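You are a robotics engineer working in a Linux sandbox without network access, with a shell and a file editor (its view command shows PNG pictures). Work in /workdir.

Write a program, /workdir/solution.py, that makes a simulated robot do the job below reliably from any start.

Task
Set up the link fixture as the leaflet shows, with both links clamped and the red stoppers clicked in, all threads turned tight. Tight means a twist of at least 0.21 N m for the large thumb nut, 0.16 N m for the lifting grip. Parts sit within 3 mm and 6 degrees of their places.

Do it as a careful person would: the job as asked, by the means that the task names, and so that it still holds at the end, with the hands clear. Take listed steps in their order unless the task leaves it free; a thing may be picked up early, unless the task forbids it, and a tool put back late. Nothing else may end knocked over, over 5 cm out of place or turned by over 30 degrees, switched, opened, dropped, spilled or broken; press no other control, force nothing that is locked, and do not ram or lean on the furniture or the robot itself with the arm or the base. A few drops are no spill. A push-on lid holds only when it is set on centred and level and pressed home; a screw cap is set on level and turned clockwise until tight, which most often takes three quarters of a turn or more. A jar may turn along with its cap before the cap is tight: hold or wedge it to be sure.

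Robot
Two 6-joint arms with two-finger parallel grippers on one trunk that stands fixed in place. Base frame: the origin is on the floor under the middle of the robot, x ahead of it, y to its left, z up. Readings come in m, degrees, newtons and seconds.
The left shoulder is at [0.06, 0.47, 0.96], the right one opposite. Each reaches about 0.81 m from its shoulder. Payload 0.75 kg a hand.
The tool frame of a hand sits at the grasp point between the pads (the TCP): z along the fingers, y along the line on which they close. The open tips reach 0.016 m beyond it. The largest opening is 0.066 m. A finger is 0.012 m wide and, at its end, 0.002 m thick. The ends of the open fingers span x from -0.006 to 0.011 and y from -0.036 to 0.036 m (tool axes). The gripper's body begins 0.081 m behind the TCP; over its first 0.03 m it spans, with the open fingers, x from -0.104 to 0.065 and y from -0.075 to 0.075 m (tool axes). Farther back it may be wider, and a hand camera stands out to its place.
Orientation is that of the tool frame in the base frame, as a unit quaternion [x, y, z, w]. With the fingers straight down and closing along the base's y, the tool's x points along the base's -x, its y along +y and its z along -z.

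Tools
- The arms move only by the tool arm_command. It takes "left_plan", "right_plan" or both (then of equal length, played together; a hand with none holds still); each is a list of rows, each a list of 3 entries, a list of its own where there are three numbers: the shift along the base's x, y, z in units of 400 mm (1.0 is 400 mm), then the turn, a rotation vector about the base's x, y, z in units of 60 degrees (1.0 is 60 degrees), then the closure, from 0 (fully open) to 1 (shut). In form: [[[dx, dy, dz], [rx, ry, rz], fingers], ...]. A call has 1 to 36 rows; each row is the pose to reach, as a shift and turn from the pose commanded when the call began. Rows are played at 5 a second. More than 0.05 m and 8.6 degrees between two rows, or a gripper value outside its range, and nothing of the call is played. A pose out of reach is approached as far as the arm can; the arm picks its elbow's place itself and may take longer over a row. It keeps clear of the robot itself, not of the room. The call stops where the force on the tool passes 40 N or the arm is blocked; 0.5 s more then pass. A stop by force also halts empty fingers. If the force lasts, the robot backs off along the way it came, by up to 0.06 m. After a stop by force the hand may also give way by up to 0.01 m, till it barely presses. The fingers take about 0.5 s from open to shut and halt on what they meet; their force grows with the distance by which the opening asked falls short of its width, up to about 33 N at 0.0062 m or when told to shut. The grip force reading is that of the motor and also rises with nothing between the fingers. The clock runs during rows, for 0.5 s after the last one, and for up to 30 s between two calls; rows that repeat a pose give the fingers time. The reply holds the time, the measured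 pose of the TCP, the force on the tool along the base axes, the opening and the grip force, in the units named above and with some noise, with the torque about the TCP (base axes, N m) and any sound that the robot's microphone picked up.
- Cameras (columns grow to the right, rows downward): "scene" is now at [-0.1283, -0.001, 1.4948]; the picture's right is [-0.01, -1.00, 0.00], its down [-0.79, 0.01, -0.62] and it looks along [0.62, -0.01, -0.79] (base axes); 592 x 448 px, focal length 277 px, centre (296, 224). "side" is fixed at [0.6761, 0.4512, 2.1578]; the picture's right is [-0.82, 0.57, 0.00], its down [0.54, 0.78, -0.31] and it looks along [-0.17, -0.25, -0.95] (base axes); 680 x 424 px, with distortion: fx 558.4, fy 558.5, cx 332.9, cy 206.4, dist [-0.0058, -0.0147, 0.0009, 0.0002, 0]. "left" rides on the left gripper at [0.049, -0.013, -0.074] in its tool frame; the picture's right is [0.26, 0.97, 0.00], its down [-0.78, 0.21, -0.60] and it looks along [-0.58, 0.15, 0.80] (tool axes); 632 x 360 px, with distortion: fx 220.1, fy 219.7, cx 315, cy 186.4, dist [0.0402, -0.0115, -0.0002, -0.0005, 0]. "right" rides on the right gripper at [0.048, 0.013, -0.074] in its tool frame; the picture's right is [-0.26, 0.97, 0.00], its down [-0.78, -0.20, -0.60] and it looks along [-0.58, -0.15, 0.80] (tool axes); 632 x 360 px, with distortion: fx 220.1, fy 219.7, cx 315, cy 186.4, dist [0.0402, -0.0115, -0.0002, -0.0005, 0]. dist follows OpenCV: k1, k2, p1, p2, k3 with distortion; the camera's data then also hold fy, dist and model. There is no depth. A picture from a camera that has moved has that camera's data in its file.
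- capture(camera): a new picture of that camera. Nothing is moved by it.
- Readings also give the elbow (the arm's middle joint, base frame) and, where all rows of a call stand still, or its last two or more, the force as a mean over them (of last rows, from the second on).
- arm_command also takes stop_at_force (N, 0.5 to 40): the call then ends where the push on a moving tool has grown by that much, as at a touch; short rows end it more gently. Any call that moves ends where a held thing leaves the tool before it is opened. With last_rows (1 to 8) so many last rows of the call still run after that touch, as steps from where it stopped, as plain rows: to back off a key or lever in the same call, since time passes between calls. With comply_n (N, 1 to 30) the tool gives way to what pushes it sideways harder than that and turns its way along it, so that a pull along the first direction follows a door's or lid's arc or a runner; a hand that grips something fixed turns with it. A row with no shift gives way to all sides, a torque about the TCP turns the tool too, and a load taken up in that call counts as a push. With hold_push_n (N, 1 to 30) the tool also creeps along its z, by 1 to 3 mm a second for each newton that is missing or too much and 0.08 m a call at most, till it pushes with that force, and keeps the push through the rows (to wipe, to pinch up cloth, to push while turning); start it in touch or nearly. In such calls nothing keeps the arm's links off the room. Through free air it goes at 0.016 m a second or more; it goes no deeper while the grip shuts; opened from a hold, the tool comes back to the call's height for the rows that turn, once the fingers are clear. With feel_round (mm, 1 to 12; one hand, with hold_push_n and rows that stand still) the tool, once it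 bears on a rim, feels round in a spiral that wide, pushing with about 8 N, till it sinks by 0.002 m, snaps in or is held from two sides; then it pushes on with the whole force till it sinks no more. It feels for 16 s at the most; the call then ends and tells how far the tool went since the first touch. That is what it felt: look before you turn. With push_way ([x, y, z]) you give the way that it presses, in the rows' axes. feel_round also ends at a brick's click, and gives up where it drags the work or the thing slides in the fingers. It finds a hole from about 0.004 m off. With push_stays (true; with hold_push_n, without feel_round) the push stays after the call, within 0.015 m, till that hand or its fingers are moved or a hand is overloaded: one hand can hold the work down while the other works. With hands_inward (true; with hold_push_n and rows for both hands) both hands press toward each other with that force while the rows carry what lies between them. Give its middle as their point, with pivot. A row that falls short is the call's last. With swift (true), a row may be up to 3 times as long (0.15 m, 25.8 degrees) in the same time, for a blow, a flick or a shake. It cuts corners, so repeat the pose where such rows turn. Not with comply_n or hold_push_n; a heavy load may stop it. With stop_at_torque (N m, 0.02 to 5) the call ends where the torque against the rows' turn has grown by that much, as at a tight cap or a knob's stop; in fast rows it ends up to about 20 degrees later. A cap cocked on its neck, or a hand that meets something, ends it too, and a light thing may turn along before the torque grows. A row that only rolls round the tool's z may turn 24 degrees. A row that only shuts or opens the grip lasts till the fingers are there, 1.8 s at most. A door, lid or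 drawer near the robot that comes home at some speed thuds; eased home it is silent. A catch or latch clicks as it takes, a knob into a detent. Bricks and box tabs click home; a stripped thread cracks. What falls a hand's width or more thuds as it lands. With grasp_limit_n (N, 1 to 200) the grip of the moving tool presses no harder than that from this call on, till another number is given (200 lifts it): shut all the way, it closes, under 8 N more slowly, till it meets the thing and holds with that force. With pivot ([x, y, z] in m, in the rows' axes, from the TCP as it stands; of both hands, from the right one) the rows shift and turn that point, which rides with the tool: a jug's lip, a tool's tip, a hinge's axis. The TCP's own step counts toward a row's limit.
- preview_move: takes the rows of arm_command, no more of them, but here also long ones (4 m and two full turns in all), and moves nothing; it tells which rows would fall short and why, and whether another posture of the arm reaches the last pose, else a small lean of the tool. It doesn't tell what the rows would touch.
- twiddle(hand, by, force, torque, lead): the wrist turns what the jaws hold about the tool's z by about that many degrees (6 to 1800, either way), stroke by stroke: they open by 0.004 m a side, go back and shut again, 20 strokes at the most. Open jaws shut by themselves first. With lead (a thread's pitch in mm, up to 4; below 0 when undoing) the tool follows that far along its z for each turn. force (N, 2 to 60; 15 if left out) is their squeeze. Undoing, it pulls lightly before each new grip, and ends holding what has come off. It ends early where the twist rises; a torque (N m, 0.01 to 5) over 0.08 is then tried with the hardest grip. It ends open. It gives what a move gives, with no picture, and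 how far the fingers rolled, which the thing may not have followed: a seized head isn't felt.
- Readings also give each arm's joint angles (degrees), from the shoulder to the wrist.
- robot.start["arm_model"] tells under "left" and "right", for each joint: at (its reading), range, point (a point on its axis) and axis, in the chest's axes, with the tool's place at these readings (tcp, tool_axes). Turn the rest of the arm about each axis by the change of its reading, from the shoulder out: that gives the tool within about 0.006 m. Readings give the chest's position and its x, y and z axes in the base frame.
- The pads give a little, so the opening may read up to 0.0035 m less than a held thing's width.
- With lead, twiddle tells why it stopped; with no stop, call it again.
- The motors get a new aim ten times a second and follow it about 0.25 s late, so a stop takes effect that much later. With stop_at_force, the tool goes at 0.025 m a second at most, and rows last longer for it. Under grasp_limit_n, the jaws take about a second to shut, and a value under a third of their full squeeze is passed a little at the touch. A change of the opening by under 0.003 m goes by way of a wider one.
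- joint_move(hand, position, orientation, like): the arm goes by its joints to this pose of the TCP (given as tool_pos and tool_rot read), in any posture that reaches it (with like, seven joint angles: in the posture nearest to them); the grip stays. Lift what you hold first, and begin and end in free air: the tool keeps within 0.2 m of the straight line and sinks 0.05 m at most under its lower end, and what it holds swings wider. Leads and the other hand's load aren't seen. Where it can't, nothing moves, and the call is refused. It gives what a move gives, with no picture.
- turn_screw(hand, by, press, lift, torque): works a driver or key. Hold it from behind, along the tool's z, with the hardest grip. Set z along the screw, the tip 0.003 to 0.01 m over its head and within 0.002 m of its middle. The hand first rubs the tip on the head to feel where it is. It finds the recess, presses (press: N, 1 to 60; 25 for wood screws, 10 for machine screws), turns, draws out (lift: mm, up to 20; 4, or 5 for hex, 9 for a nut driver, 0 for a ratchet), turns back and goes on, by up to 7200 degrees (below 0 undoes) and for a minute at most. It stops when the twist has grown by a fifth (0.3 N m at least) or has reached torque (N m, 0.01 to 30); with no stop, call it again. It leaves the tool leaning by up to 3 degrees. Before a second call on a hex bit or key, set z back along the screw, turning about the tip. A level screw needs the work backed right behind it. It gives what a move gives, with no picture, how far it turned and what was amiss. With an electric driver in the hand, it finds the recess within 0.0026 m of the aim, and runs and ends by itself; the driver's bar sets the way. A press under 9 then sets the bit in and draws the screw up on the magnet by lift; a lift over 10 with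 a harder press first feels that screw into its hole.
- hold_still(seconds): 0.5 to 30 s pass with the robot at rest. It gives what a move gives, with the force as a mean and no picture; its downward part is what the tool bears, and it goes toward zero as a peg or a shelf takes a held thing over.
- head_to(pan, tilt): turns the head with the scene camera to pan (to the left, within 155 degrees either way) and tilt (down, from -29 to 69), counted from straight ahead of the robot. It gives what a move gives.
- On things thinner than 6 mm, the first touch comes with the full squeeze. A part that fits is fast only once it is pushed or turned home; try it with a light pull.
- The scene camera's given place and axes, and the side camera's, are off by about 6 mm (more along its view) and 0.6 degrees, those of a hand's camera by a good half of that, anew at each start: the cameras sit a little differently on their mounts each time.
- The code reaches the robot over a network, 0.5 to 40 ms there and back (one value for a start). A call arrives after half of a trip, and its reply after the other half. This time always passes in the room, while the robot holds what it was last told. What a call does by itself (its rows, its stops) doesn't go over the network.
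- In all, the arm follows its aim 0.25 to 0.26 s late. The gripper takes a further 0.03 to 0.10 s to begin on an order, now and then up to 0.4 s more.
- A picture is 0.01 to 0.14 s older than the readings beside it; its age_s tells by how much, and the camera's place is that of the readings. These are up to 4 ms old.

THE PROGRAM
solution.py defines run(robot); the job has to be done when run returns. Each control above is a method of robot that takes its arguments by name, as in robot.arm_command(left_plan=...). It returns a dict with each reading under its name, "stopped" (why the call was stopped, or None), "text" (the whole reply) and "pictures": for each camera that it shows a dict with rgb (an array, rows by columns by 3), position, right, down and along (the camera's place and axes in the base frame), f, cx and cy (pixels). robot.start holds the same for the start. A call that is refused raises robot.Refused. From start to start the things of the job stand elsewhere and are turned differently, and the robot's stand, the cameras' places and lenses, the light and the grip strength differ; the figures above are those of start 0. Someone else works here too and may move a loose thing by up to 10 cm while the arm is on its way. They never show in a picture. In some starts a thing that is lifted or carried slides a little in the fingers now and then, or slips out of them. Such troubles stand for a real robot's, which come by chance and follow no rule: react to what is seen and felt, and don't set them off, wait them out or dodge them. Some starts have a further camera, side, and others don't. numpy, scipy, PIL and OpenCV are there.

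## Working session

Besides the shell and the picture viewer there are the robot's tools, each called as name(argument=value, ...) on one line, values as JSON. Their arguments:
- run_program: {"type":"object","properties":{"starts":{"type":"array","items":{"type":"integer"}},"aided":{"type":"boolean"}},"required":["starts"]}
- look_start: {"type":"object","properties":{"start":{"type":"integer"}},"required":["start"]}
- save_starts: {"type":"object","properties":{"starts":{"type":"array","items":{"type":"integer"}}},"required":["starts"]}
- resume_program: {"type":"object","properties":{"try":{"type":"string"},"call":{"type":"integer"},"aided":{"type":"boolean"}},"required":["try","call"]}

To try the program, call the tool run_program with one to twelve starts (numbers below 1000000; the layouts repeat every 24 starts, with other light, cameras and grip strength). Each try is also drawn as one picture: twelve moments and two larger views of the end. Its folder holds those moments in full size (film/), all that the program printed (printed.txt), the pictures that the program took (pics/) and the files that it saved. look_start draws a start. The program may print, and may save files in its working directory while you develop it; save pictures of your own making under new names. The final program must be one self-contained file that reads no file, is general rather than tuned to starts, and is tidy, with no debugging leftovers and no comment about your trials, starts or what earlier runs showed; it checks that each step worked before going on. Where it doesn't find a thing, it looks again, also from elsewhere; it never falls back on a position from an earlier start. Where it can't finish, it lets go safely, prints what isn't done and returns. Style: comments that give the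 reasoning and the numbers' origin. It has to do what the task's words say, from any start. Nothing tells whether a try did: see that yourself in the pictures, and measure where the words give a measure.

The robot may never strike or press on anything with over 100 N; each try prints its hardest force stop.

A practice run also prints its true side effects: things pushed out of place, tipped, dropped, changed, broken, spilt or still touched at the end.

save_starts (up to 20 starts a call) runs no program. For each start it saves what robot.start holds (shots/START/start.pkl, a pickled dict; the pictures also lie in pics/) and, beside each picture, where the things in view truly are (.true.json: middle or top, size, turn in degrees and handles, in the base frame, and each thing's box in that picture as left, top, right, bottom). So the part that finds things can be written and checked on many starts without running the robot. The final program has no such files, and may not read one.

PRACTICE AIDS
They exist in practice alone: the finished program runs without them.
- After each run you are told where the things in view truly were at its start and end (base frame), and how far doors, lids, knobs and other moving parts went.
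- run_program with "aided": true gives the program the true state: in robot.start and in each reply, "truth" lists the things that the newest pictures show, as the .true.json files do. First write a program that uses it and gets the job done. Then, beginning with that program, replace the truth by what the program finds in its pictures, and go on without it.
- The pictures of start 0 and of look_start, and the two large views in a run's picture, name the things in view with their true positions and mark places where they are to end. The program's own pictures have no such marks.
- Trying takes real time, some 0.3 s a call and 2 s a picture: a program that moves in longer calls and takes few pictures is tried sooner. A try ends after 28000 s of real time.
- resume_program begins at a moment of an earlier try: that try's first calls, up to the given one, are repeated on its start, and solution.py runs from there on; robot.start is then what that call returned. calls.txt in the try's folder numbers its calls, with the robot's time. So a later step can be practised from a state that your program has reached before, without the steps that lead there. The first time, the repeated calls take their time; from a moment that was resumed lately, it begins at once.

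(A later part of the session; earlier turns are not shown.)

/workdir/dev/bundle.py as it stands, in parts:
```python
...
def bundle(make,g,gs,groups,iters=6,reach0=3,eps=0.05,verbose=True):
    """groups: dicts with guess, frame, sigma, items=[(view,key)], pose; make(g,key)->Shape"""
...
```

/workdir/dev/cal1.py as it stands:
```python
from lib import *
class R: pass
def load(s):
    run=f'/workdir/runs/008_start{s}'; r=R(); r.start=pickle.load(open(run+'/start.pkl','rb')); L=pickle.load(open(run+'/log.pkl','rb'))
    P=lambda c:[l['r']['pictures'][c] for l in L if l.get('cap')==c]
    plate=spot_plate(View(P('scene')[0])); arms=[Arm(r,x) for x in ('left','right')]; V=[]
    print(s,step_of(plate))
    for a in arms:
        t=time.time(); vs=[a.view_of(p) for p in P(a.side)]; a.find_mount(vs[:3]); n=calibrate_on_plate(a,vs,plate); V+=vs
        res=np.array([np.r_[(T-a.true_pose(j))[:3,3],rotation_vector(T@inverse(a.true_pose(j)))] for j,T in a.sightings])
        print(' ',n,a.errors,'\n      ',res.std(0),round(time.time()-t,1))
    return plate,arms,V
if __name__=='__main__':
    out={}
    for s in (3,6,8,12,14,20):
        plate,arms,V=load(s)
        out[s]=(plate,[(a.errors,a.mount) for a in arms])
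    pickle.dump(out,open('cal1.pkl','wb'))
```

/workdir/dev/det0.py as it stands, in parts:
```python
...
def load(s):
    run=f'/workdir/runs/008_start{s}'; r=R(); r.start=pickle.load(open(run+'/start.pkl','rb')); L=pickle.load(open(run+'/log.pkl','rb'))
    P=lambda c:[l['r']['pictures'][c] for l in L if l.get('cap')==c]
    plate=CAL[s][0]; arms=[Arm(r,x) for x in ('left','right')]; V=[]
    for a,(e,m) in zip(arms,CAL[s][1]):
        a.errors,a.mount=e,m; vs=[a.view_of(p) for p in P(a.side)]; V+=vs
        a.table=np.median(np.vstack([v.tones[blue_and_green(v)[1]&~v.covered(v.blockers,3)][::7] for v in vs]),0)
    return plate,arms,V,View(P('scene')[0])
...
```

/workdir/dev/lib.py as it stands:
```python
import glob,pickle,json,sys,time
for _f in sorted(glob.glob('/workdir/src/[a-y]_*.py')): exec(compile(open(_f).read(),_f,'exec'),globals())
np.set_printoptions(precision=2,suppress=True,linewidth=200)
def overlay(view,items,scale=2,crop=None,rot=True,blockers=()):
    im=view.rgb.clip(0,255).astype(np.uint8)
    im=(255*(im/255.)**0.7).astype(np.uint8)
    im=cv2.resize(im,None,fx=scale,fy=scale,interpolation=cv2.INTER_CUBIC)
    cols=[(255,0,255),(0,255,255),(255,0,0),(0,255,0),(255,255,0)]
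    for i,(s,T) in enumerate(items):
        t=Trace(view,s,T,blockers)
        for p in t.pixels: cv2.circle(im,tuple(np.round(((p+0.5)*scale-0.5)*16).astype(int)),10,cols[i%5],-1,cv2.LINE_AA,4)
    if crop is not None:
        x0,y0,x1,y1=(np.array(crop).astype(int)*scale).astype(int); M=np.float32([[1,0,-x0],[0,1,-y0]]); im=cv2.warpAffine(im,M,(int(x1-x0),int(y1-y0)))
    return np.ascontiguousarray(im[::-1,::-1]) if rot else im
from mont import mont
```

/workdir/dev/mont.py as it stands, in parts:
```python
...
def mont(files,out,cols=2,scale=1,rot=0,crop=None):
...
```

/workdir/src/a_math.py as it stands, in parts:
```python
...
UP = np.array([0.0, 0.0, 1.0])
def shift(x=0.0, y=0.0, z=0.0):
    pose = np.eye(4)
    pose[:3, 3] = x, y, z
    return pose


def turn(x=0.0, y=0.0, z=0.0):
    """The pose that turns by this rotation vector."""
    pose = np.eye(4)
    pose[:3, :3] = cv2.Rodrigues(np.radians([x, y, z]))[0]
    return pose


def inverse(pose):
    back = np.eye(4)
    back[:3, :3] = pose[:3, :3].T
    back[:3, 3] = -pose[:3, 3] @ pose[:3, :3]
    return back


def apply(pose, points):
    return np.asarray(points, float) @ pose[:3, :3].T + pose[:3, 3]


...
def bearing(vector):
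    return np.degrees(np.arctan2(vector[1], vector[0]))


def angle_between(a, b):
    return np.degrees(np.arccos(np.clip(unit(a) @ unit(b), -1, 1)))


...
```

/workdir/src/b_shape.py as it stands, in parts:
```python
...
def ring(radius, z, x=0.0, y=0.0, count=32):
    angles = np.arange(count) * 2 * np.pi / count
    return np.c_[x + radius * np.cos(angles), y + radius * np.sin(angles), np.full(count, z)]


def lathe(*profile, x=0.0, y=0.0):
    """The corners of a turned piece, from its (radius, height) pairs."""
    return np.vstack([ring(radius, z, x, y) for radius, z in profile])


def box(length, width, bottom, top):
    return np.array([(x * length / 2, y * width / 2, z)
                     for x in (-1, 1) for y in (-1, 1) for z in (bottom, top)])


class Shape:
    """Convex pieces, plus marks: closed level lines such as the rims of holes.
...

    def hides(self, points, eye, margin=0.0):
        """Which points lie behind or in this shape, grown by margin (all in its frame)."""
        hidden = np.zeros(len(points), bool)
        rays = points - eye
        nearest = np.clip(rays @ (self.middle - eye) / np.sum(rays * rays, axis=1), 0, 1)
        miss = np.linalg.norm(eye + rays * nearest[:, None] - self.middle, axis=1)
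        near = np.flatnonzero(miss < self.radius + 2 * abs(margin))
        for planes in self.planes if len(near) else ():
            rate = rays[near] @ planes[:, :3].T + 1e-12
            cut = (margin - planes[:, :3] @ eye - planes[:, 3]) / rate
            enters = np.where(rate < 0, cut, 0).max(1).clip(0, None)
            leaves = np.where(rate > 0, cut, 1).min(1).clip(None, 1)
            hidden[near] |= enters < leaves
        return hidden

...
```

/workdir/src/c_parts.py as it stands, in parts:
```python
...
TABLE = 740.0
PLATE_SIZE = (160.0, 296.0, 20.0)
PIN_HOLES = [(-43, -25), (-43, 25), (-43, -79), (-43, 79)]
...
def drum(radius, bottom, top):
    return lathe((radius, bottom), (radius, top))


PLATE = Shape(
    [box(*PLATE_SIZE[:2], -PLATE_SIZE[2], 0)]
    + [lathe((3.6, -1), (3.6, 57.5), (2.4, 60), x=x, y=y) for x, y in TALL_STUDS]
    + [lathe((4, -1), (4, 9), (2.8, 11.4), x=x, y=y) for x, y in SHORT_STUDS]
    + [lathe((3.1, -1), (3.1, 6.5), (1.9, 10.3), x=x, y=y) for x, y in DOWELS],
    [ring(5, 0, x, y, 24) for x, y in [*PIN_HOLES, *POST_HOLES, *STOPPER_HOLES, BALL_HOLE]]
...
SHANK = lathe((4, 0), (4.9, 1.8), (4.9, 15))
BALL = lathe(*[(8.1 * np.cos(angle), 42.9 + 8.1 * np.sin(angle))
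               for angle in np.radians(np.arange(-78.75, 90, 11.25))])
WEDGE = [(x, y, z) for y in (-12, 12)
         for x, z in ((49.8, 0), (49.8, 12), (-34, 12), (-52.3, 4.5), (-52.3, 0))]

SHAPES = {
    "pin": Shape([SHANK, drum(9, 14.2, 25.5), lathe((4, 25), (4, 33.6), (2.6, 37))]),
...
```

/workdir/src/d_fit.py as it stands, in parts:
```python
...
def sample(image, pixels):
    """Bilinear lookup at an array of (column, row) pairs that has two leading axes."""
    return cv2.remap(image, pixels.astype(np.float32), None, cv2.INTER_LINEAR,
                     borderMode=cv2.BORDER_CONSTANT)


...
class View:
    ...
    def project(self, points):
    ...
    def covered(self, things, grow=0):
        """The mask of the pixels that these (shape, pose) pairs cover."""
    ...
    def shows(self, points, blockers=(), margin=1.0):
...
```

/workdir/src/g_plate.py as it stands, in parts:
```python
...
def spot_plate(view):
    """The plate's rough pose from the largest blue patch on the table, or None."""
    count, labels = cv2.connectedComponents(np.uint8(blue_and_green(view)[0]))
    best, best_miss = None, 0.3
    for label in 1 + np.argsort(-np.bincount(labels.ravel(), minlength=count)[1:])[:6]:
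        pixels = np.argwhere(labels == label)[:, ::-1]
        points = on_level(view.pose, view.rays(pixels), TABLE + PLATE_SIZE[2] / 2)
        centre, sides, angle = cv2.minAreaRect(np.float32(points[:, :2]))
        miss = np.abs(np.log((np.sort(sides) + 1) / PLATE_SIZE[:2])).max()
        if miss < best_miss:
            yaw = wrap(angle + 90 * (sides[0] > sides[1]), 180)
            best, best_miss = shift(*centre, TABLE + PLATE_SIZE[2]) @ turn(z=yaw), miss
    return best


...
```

View /workdir/pics/a.png

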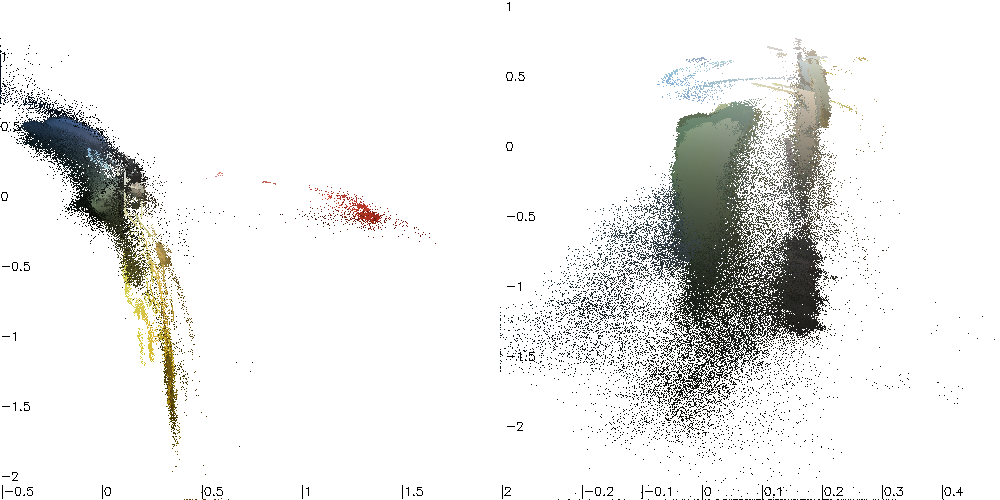

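```bash
cd /workdir/src; python - <<'E'
s=open('c_parts.py').read()
s=s[:s.index('SHAPES = {')]+'''GREEN, PALE, DARK, BRASS, YELLOW, RED, BLUE = range(7)


class Kind:
    """A sort of thing.

    colours: one for each piece of the shape. fold: how many turns about its z leave it the
    same, 0 for any. rests: the turns (about x, y) from upright in which it can lie still.
    """

    def __init__(self, name, count, shape, colours, fold, rests=()):
        self.name, self.count, self.shape, self.fold = name, count, shape, fold
        self.colours = np.broadcast_to(colours, len(shape.pieces))
        self.rests = []
        for tilt in [(0, 0), *rests]:
            x, y, _ = apply(turn(*tilt), shape.middle)
            self.rests.append(shift(-x, -y, -apply(turn(*tilt), shape.corners)[:, 2].min())
                              @ turn(*tilt))


PIN = Kind("locating pin", 4,
           Shape([SHANK, drum(9, 14.2, 25.5), lathe((4, 25), (4, 33.6), (2.6, 37))]),
           PALE, 0, [(0, 90)])
POST = Kind("heel post", 2,
            Shape([SHANK, drum(10, 14, 41.6), lathe((4, 41), (4, 48), (2.7, 51))]),
            BRASS, 0, [(0, 90)])
BALL_PIN = Kind("datum ball pin", 1,
                Shape([SHANK, drum(9, 14.3, 26.2), drum(2.8, 25, 40), BALL]),
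                (PALE, DARK, PALE, PALE), 0, [(0, 92)])
STOPPER = Kind("red stopper", 2,
               Shape([lathe((3.2, 0), (4.5, 1.7), (4.5, 10)), drum(9, 9.2, 18.9)]),
               RED, 0, [(0, 90), (0, 180)])
BLOCK = Kind("setting block", 1,
             Shape([box(40, 25, 0, 25)], [ring(3.4, 25, x) for x in (-11, 11)]),
             YELLOW, 2, [(90, 0)])
LINK = Kind("link", 2,
            Shape([box(80, 36.4, 0, 16)], [ring(4.6, 16, x) for x in (-27, 27)]),
            PALE, 2, [(90, 0)])
STRAP = Kind("strap", 2, Shape([WEDGE], [ring(4.5, 12, x) for x in (0, 38)]),
             DARK, 1, [(0, 180), (90, 0), (-90, 0)])
WASHER = Kind("washer", 2, Shape([drum(11.5, 0, 5)], [ring(4.5, 5)]), PALE, 0)
NUT = Kind("thumb nut", 2, Shape([drum(15, 5, 16), drum(9, 0, 6)], [ring(4.3, 16)]),
           BRASS, 0, [(0, 90), (0, 180)])
GRIP = Kind("lifting grip", 2,
            Shape([lathe((14, 32.8), (14, 43.3), (11.4, 46.5)), drum(9.4, 1, 34),
                   drum(10, 0, 10.6)]),
            DARK, 0, [(0, 83), (0, 180)])
PARTS = [PIN, POST, BALL_PIN, STOPPER, BLOCK, LINK, STRAP, WASHER, NUT, GRIP]

# These stay where they are. The washers wait on the two pegs of the stand.
RACK = Kind("rack", 1, Shape([box(144, 144, 0, 18)], spacing=2.5), PALE, 4)
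STAND = Kind("washer stand", 1, Shape([box(98, 42, 0, 6)], spacing=2.5), PALE, 2)
STAND_PEGS = [shift(x, 0, 16) for x in (-28, 28)]


class Thing:
    def __init__(self, kind, pose):
        self.kind, self.shape, self.pose = kind, kind.shape, pose

    @property
    def middle(self):
        return apply(self.pose, self.shape.middle)


'''
open('c_parts.py','w').write(s)
E
cat > h_find.py <<'E'
# ----------------------------------------------------------------------------
# Finding the loose things. Many views vote on the colour of each cell of the
# space over the table; templates propose things there, and edge fits judge them.
# ----------------------------------------------------------------------------

CELL = 3.0
LAYER = 5.0  # the cells' height; eleven layers hold the tallest part


def colour_classes(view):
    """Each pixel's material, from its tones against the table's in the same camera."""
    light, red, blue = np.moveaxis(view.tones - view.arm.table_tones, -1, 0)
    grey = red > 0.085  # the table is short of red by 0.17
    return np.select([red > 0.55, blue < -0.72, (blue < -0.18) & (red > 0.03), blue - red > 0.3,
                      light < np.where(grey, -0.45, -1.15), grey],
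                     [RED, YELLOW, BRASS, BLUE, DARK, PALE], GREEN)


def steepness(view, points):
    """How much a view counts at these points: near and steep ones count most."""
    rays = view.pose[:3, 3] - points
    return (100 * rays[..., 2] / np.sum(rays * rays, axis=-1)) ** 2


class Votes:
    """shares[layer, i, j, colour]: how many of the views see that colour in that cell."""

    def __init__(self, views, low, high, floor, layers=11):
        self.low, self.floor = np.array(low, float), floor
        self.places = np.moveaxis(np.mgrid[low[0]:high[0]:CELL, low[1]:high[1]:CELL], 0, -1)
        sums = np.zeros((layers, *self.places.shape[:2], 7), np.float32)
        for view in views:
            free = ~view.covered(view.blockers, 3)
            image = np.float32(np.eye(7)[colour_classes(view)] * free[..., None])
            for layer, total in enumerate(sums):
                points = np.insert(self.places, 2, floor + layer * LAYER, axis=-1)
                total += sample(image, view.project(points)) * steepness(view, points)[..., None]
        self.shares = sums / (sums.sum(-1, keepdims=True) + 1e-3)

    def proposals(self, kind, rest):
        """The places where a thing that rests like this may be, as (score, pose) pairs."""
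        places, layers, colours, weights = template(kind, rest)
        hub = np.argmin(np.linalg.norm(places, axis=1))
        cells = np.argwhere(self.shares[layers[hub], ..., colours[hub]] > 0.25)
        if kind is RACK:
            cells = cells[np.all(cells % 2 == 0, axis=1)]
        upright = abs(rest[2, 2]) > 0.99
        yaws = [0] if upright and not kind.fold else np.arange(0, 360 / max(kind.fold, 1), 10)
        scores = np.zeros((len(yaws), len(cells)))
        for score, yaw in zip(scores, yaws):
            steps = np.int32(np.round(places @ turn(z=yaw)[:2, :2].T / CELL))
            i, j = np.moveaxis((cells[:, None] + steps).clip(0, np.array(self.places.shape[:2]) - 1),
                               -1, 0)
            score[:] = self.shares[layers, i, j, colours] @ weights
        found = []
        while len(found) < kind.count + 2 and scores.max(initial=0) > 0.25:
            yaw, cell = np.unravel_index(scores.argmax(), scores.shape)
            place = self.places[tuple(cells[cell])]
            # Which end is which shows better in the edges, so both ways are proposed.
            for flip in (0, 180) if len(yaws) == 36 else (0,):
                found.append((scores.max(), shift(*place, self.floor) @ turn(z=yaws[yaw] + flip) @ rest))
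            scores[:, np.linalg.norm(cells - cells[cell], axis=1) * CELL < kind.shape.radius] = 0
        return found


def template(kind, rest):
    """Cells on a thing's top, where its colour should be, and round it, where it shouldn't."""
    stride = max(2.0, kind.shape.radius / 12)
    steps = np.arange(-18, 19) * stride
    places = np.stack(np.meshgrid(steps, steps), -1).reshape(-1, 2)
    tops = []
    for planes in kind.shape.planes:
        planes = planes @ inverse(rest)
        rise = planes[:, 2] + 1e-9
        cut = -(places @ planes[:, :2].T + planes[:, 3]) / rise
        top, bottom = cut[:, rise > 0].min(1), cut[:, rise < 0].max(1)
        tops.append(np.where(top > bottom, top, 0))
    top, piece = np.max(tops, axis=0), np.argmax(tops, axis=0)
    inside = np.flatnonzero(top > 0)
    distances = np.linalg.norm(places[:, None] - places[inside], axis=-1)
    nearest = inside[distances.argmin(1)]
    around = np.flatnonzero((distances.min(1) > 3.9) & (distances.min(1) <= 4 + stride))
    used = np.r_[inside, around]
    weights = np.r_[np.full(len(inside), 1 / len(inside)), np.full(len(around), -1 / len(around))]
    return (places[used], np.int32(np.round(top[nearest[used]] / LAYER)).clip(0, 10),
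            kind.colours[piece[nearest[used]]], weights)


def fit_resting(kind, pose, views, blockers):
    """Fit a thing that lies still, in the four views that show its place best."""
    middle = apply(pose, kind.shape.middle)
    showing = [view for view in views if view.shows(middle[None], blockers)[0]]
    best = sorted(showing, key=lambda view: -steepness(view, middle))[:4]
    return Fit(kind.shape, best, pose, shift(*middle), (3, 3, 1, 0.3, 0.3, 8), blockers,
               reaches=(3, 2, 1.4, 1, 1))


def find_things(views, votes, wanted, known):
    """The things of the wanted kinds (one entry for each) that these views show."""
    blockers = [(thing.shape, thing.pose) for thing in known]
    judged = []
    for kind in dict.fromkeys(wanted):
        for rest in kind.rests:
            for score, pose in votes.proposals(kind, rest):
                fit = fit_resting(kind, pose, views, blockers)
                judged.append((score + fit.match + 0.05 * (rest is kind.rests[0]), score, fit.match,
                               Thing(kind, fit.pose)))
    wanted, found = list(wanted), []
    for merit, score, match, thing in sorted(judged, key=lambda entry: -entry[0]):
        if merit > 0.6 and thing.kind in wanted and not any(
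                overlap(thing, other) for other in [*known, *found]):
            wanted.remove(thing.kind)
            found.append(thing)
            thing.merit = score, match
    return found, judged


def overlap(thing, other):
    return any(a.shape.distance(apply(inverse(a.pose) @ b.pose,
                                      [b.shape.middle, *b.shape.points[::5]])).min() < -2
               for a, b in ((thing, other), (other, thing)))


E
python - <<'E'
s=open('b_shape.py').read()
s=s.replace('''    def hides(''','''    def distance(self, points):
        """How far these points lie outside the shape; too small near its corners."""
        return np.min([(points @ planes[:, :3].T + planes[:, 3]).max(1)
                       for planes in self.planes], axis=0)

    def hides(''')
open('b_shape.py','w').write(s)
s=open('h_find.py').read()
s=s.replace("while len(found) < kind.count + 2 and scores.max(initial=0) > 0.25:","for _ in range(kind.count + 2):\n            if scores.max(initial=0) < 0.25:\n                break")
open('h_find.py','w').write(s)
E
cd ../dev; export OMP_NUM_THREADS=1 OPENBLAS_NUM_THREADS=1; cat > det2.py <<'E'
from det0 import *
PL=Kind('plate',1,PLATE,BLUE,1); out={}
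for s in map(int,sys.argv[1:]):
    plate,arms,V,sc=load(s); t=time.time()
    for a in arms: a.table_tones=a.table
    votes=Votes(V,(280,-520),(840,700),TABLE-2); t1=time.time()
    known=[Thing(PL,plate)]
    f,j=find_things(V,votes,[RACK,STAND],known); known+=f; t2=time.time()
    f2,j2=find_things(V,votes,[k for k in PARTS for _ in range(k.count) if k is not WASHER],known)
    print(s,len(f2),round(t1-t,1),round(t2-t1,1),round(time.time()-t2,1),len(j2))
    for th in f+f2:
        riv=sorted([e for e in j+j2 if e[3] is not th and (np.linalg.norm(e[3].middle-th.middle)<25 or (e[3].kind is th.kind and not any(overlap(e[3],o) for o in known+f2)))],key=lambda e:-e[0])[:1]
        print('  %-6s'%th.kind.name[-6:],th.middle.round()[:2],'z%.1f'%apply(th.pose,th.shape.corners)[:,2].min(),'%d'%angle_between(th.pose[:3,2],UP),np.array(th.merit),[(e[3].kind.name[-6:],int(angle_between(e[3].pose[:3,2],UP)),'%.2f'%(e[0]-sum(th.merit))) for e in riv])
    out[s]=[(th.kind.name,th.pose) for th in f+f2]
pickle.dump(out,open('det2.pkl','wb'))
E
python det2.py 6 8
```

```text
6 17 1.7 1.2 9.8 118
  rack   [593. 317.] z735.8 0 [0.72 0.85] [('rack', 0, '-0.85')]
   stand [ 504. -220.] z739.4 0 [0.56 0.53] [(' stand', 0, '-0.25')]
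  link   [444. 442.] z735.6 0 [0.83 0.73] [(' stand', 0, '-0.59')]
  topper [408. 313.] z737.5 0 [0.67 0.73] [('topper', 179, '0.01')]
  strap  [ 589. -285.] z736.0 0 [0.65 0.71] [('strap', 179, '-0.06')]
  link   [424. 234.] z739.7 1 [0.86 0.5 ] [('link', 89, '-0.50')]
  ng pin [456. 340.] z735.8 0 [0.71 0.65] [('ng pin', 90, '-0.64')]
  topper [408. 313.] z746.1 179 [0.85 0.56] [('topper', 0, '0.04')]
  ng pin [376. 375.] z736.0 0 [0.71 0.63] [('ng pin', 90, '-0.63')]
  g grip [ 680. -412.] z740.9 0 [0.75 0.58] [('g grip', 179, '-0.62')]
  l post [368.  96.] z737.0 0 [0.6  0.71] [('mb nut', 0, '-0.48')]
  mb nut [ 380. -115.] z735.8 0 [0.55 0.76] [('mb nut', 179, '-0.20')]
  mb nut [407. -35.] z735.7 0 [0.59 0.68] [('mb nut', 179, '-0.22')]
  l post [417.  42.] z736.9 0 [0.51 0.67] [('mb nut', 0, '-0.45')]
  g grip [ 432. -367.] z739.5 0 [0.7  0.45] [('g grip', 179, '-0.48')]
  ng pin [709. 440.] z736.5 0 [0.65 0.5 ] [('ng pin', 90, '-0.43')]
  ng pin [572. 209.] z736.5 89 [0.71 0.46] [('ng pin', 89, '-0.06')]
  strap  [ 408. -184.] z737.9 0 [0.45 0.6 ] [('strap', 0, '-0.05')]
  ll pin [334. 593.] z738.0 0 [0.7  0.16] [('link', 91, '-0.03')]
8 18 1.6 0.9 8.6 120
  rack   [577. 496.] z737.6 0 [0.76 0.91] [('rack', 0, '-0.92')]
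   stand [385. 551.] z738.6 0 [0.7  0.46] [('link', 0, '0.52')]
  link   [404. 330.] z736.6 0 [0.87 0.73] [('link', 0, '-0.67')]
  topper [555. 617.] z735.8 0 [0.79 0.72] [('topper', 179, '-0.07')]
  ll pin [400. 431.] z737.2 0 [0.75 0.71] [('ll pin', 0, '-0.77')]
  ng pin [454. 389.] z736.6 0 [0.86 0.59] [('ng pin', 0, '-0.75')]
  mb nut [ 516. -203.] z736.7 0 [0.74 0.66] [('mb nut', 179, '-0.16')]
  topper [416. 264.] z737.8 179 [0.77 0.67] [('topper', 0, '0.12')]
   block [382. -78.] z736.8 0 [0.51 0.78] [(' block', 89, '-0.03')]
  strap  [376. 206.] z736.2 0 [0.55 0.74] [('strap', 1, '-0.12')]
  strap  [ 606. -121.] z736.7 0 [0.49 0.73] [('strap', 179, '-0.11')]
  ng pin [690. 406.] z737.1 0 [0.72 0.48] [('ng pin', 0, '-0.50')]
  g grip [412.  94.] z740.7 0 [0.64 0.51] [('g grip', 82, '-0.41')]
  link   [322. 609.] z737.3 92 [0.61 0.58] [('link', 0, '-0.27')]
  l post [472. 435.] z737.4 0 [0.53 0.61] [('mb nut', 89, '-0.41')]
  ng pin [623. 409.] z737.3 0 [0.63 0.5 ] [('ng pin', 0, '-0.43')]
  ng pin [682. 152.] z736.7 0 [0.66 0.46] [('ng pin', 0, '-0.42')]
  l post [715. 218.] z737.1 0 [0.54 0.57] [('mb nut', 89, '-0.34')]
  g grip [527.   9.] z741.0 0 [0.61 0.48] [('g grip', 82, '-0.35')]
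  mb nut [ 455. -190.] z738.0 0 [0.43 0.56] [('mb nut', 179, '-0.04')]
```

```bash
cd /workdir/src; sed -i 's/^PLATE_SIZE = (160.0, 296.0, 20.0)/PLATE_SIZE = (160.0, 296.0, 20.0)\nPLATE_TOP = TABLE + 24  # it stands on low feet/' c_parts.py; sed -i 's/TABLE + PLATE_SIZE\[2\] \/ 2/PLATE_TOP - PLATE_SIZE[2] \/ 2/; s/shift(\*centre, TABLE + PLATE_SIZE\[2\])/shift(*centre, PLATE_TOP)/' g_plate.py
cd ../dev; export OMP_NUM_THREADS=1 OPENBLAS_NUM_THREADS=1; python cal1.py >/dev/null; sed -i 's/TABLE-2/TABLE/; s/\[RACK,STAND\],known)/[RACK,STAND,LINK,LINK],known)/; s/if k is not WASHER\]/if k not in (WASHER,LINK)]/' det2.py; python det2.py 3 6 12 14 20 | grep -E "stand|rack" | cut -c1-90; cat > parts2.py <<'E'
from det0 import *
from bundle import bundle
from parts1 import grip,nut,stopper,bar
F=pickle.load(open('det2.pkl','rb')); VS={s:load(s)[2] for s in (3,6,12,14)}
def rack(g,k=0): return Shape([box(g[0],g[0],0,g[1])],[ring(g[3],g[1],x*g[2],y*g[2],16) for x in(-1,0,1) for y in (-1,0,1)],spacing=3)
def stand(g,k=0): return Shape([box(g[0],g[1],0,g[2])]+[lathe((11.5,g[4]),(11.5,g[4]+5),x=x*g[3]) for x in (-1,1)],spacing=2)
ims=[]
for name,make,g,gs in (('rack',rack,[144,18,50,5],2),('washer stand',stand,[98,42,6,28,16],2),('lifting grip',grip,[15,50,35,46.5,12,10,10.8,11],2),('thumb nut',nut,[15,16,4.3,5,9],2),('link',bar,[80,36,16,27,4.6],2),('setting block',bar,[40,25,25,11,3.4],2)):
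    groups=[]
    for s,V in VS.items():
        for n,P in F[s]:
            if n!=name: continue
            P=shift(P[0,3],P[1,3],740)@turn(z=bearing(P[:3,0])); c=P[:3,3]+[0,0,10]
            vs=sorted([v for v in V if v.shows(c[None])[0]],key=lambda v:np.linalg.norm(v.pose[:3,3]-c))[:6]
            groups.append(dict(guess=P,frame=P,sigma=[3,3,.01,.01,.01,3],items=[(v,0) for v in vs],pose=P))
    print(name); g=bundle(make,g,gs,groups,iters=6,reach0=3)
    G=groups[0]
    for v,_ in G['items'][:2]:
        c=v.project(apply(G['pose'],[0,0,15])); ims.append(overlay(v,[(make(g),G['pose'])],3,(*(c-45),*(c+45))))
mont(ims[:8],'../pics/a.png',4)
E
python parts2.py; df -h /workdir | tail -1
```

```text
  rack   [570. 366.] z741.2 0 [0.79 0.76] [('rack', 0, '-1.03')]
  link   [414. 444.] z740.3 0 [0.87 0.62] [(' stand', 0, '-0.57')]
   stand [ 397. -157.] z739.5 2 [0.57 0.53] []
  rack   [590. 317.] z739.8 0 [0.67 0.86] [('rack', 0, '-0.80')]
  link   [440. 442.] z739.6 0 [0.81 0.72] [(' stand', 0, '-0.59')]
  link   [423. 235.] z741.4 0 [0.84 0.55] [(' stand', 0, '-0.51')]
   stand [ 499. -222.] z740.1 0 [0.56 0.48] [('link', 0, '-0.13')]
  rack   [580. 359.] z740.9 0 [0.8 0.9] [('rack', 2, '-1.09')]
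  link   [404. 103.] z741.0 0 [0.92 0.68] [(' stand', 0, '-0.66')]
   stand [ 512. -181.] z742.0 0 [0.59 0.53] [('link', 1, '-0.12')]
  link   [424. 233.] z740.6 0 [0.94 0.78] [(' stand', 0, '-0.88')]
  rack   [583. 309.] z740.8 0 [0.8 0.9] [('rack', 0, '-1.10')]
  link   [406. 428.] z740.7 0 [0.86 0.74] [(' stand', 0, '-0.71')]
   stand [ 492. -202.] z741.2 1 [0.6  0.63] [('link', 0, '-0.28')]
  link   [438. 356.] z739.2 0 [0.88 0.63] [(' stand', 0, '-0.55')]
  rack   [562. 293.] z739.9 0 [0.72 0.76] [('rack', 1, '-0.81')]
  link   [408.  28.] z741.2 0 [0.8  0.64] [(' stand', 0, '-0.45')]
   stand [ 522. -278.] z741.0 0 [0.61 0.52] [('link', 1, '-0.08')]
rack
g [144.07, 19.09, 49.99, 5.59] 
sd [0.03 0.03 0.02 0.02] rms 0.313 match 0.67 last 0.01
washer stand
g [94.18, 39.84, 8.51, 28.02, 16.44] 
sd [0.06 0.04 0.05 0.03 0.06] rms 0.436 match 0.42 last 0.17
lifting grip
g [14.72, 51.35, 36.69, 47.73, 12.15, 10.13, 10.33, 2.76] 
sd [0.03 0.05 0.1  0.1  0.03 0.04 0.03 0.17] rms 0.383 match 0.48 last 1.22
thumb nut
g [14.58, 17.26, 4.0, 6.47, 11.64] 
sd [0.02 0.04 0.04 0.09 0.09] rms 0.337 match 0.59 last 0.04
link
g [80.04, 36.19, 16.85, 26.97, 4.32] 
sd [0.04 0.03 0.03 0.04 0.02] rms 0.326 match 0.54 last 0.03
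setting block
g [39.56, 25.11, 25.49, 11.01, 2.95] 
sd [0.08 0.06 0.05 0.08 0.06] rms 0.372 match 0.36 last 0.05
/dev/vda        252G  2.3G   79G   3% /
```

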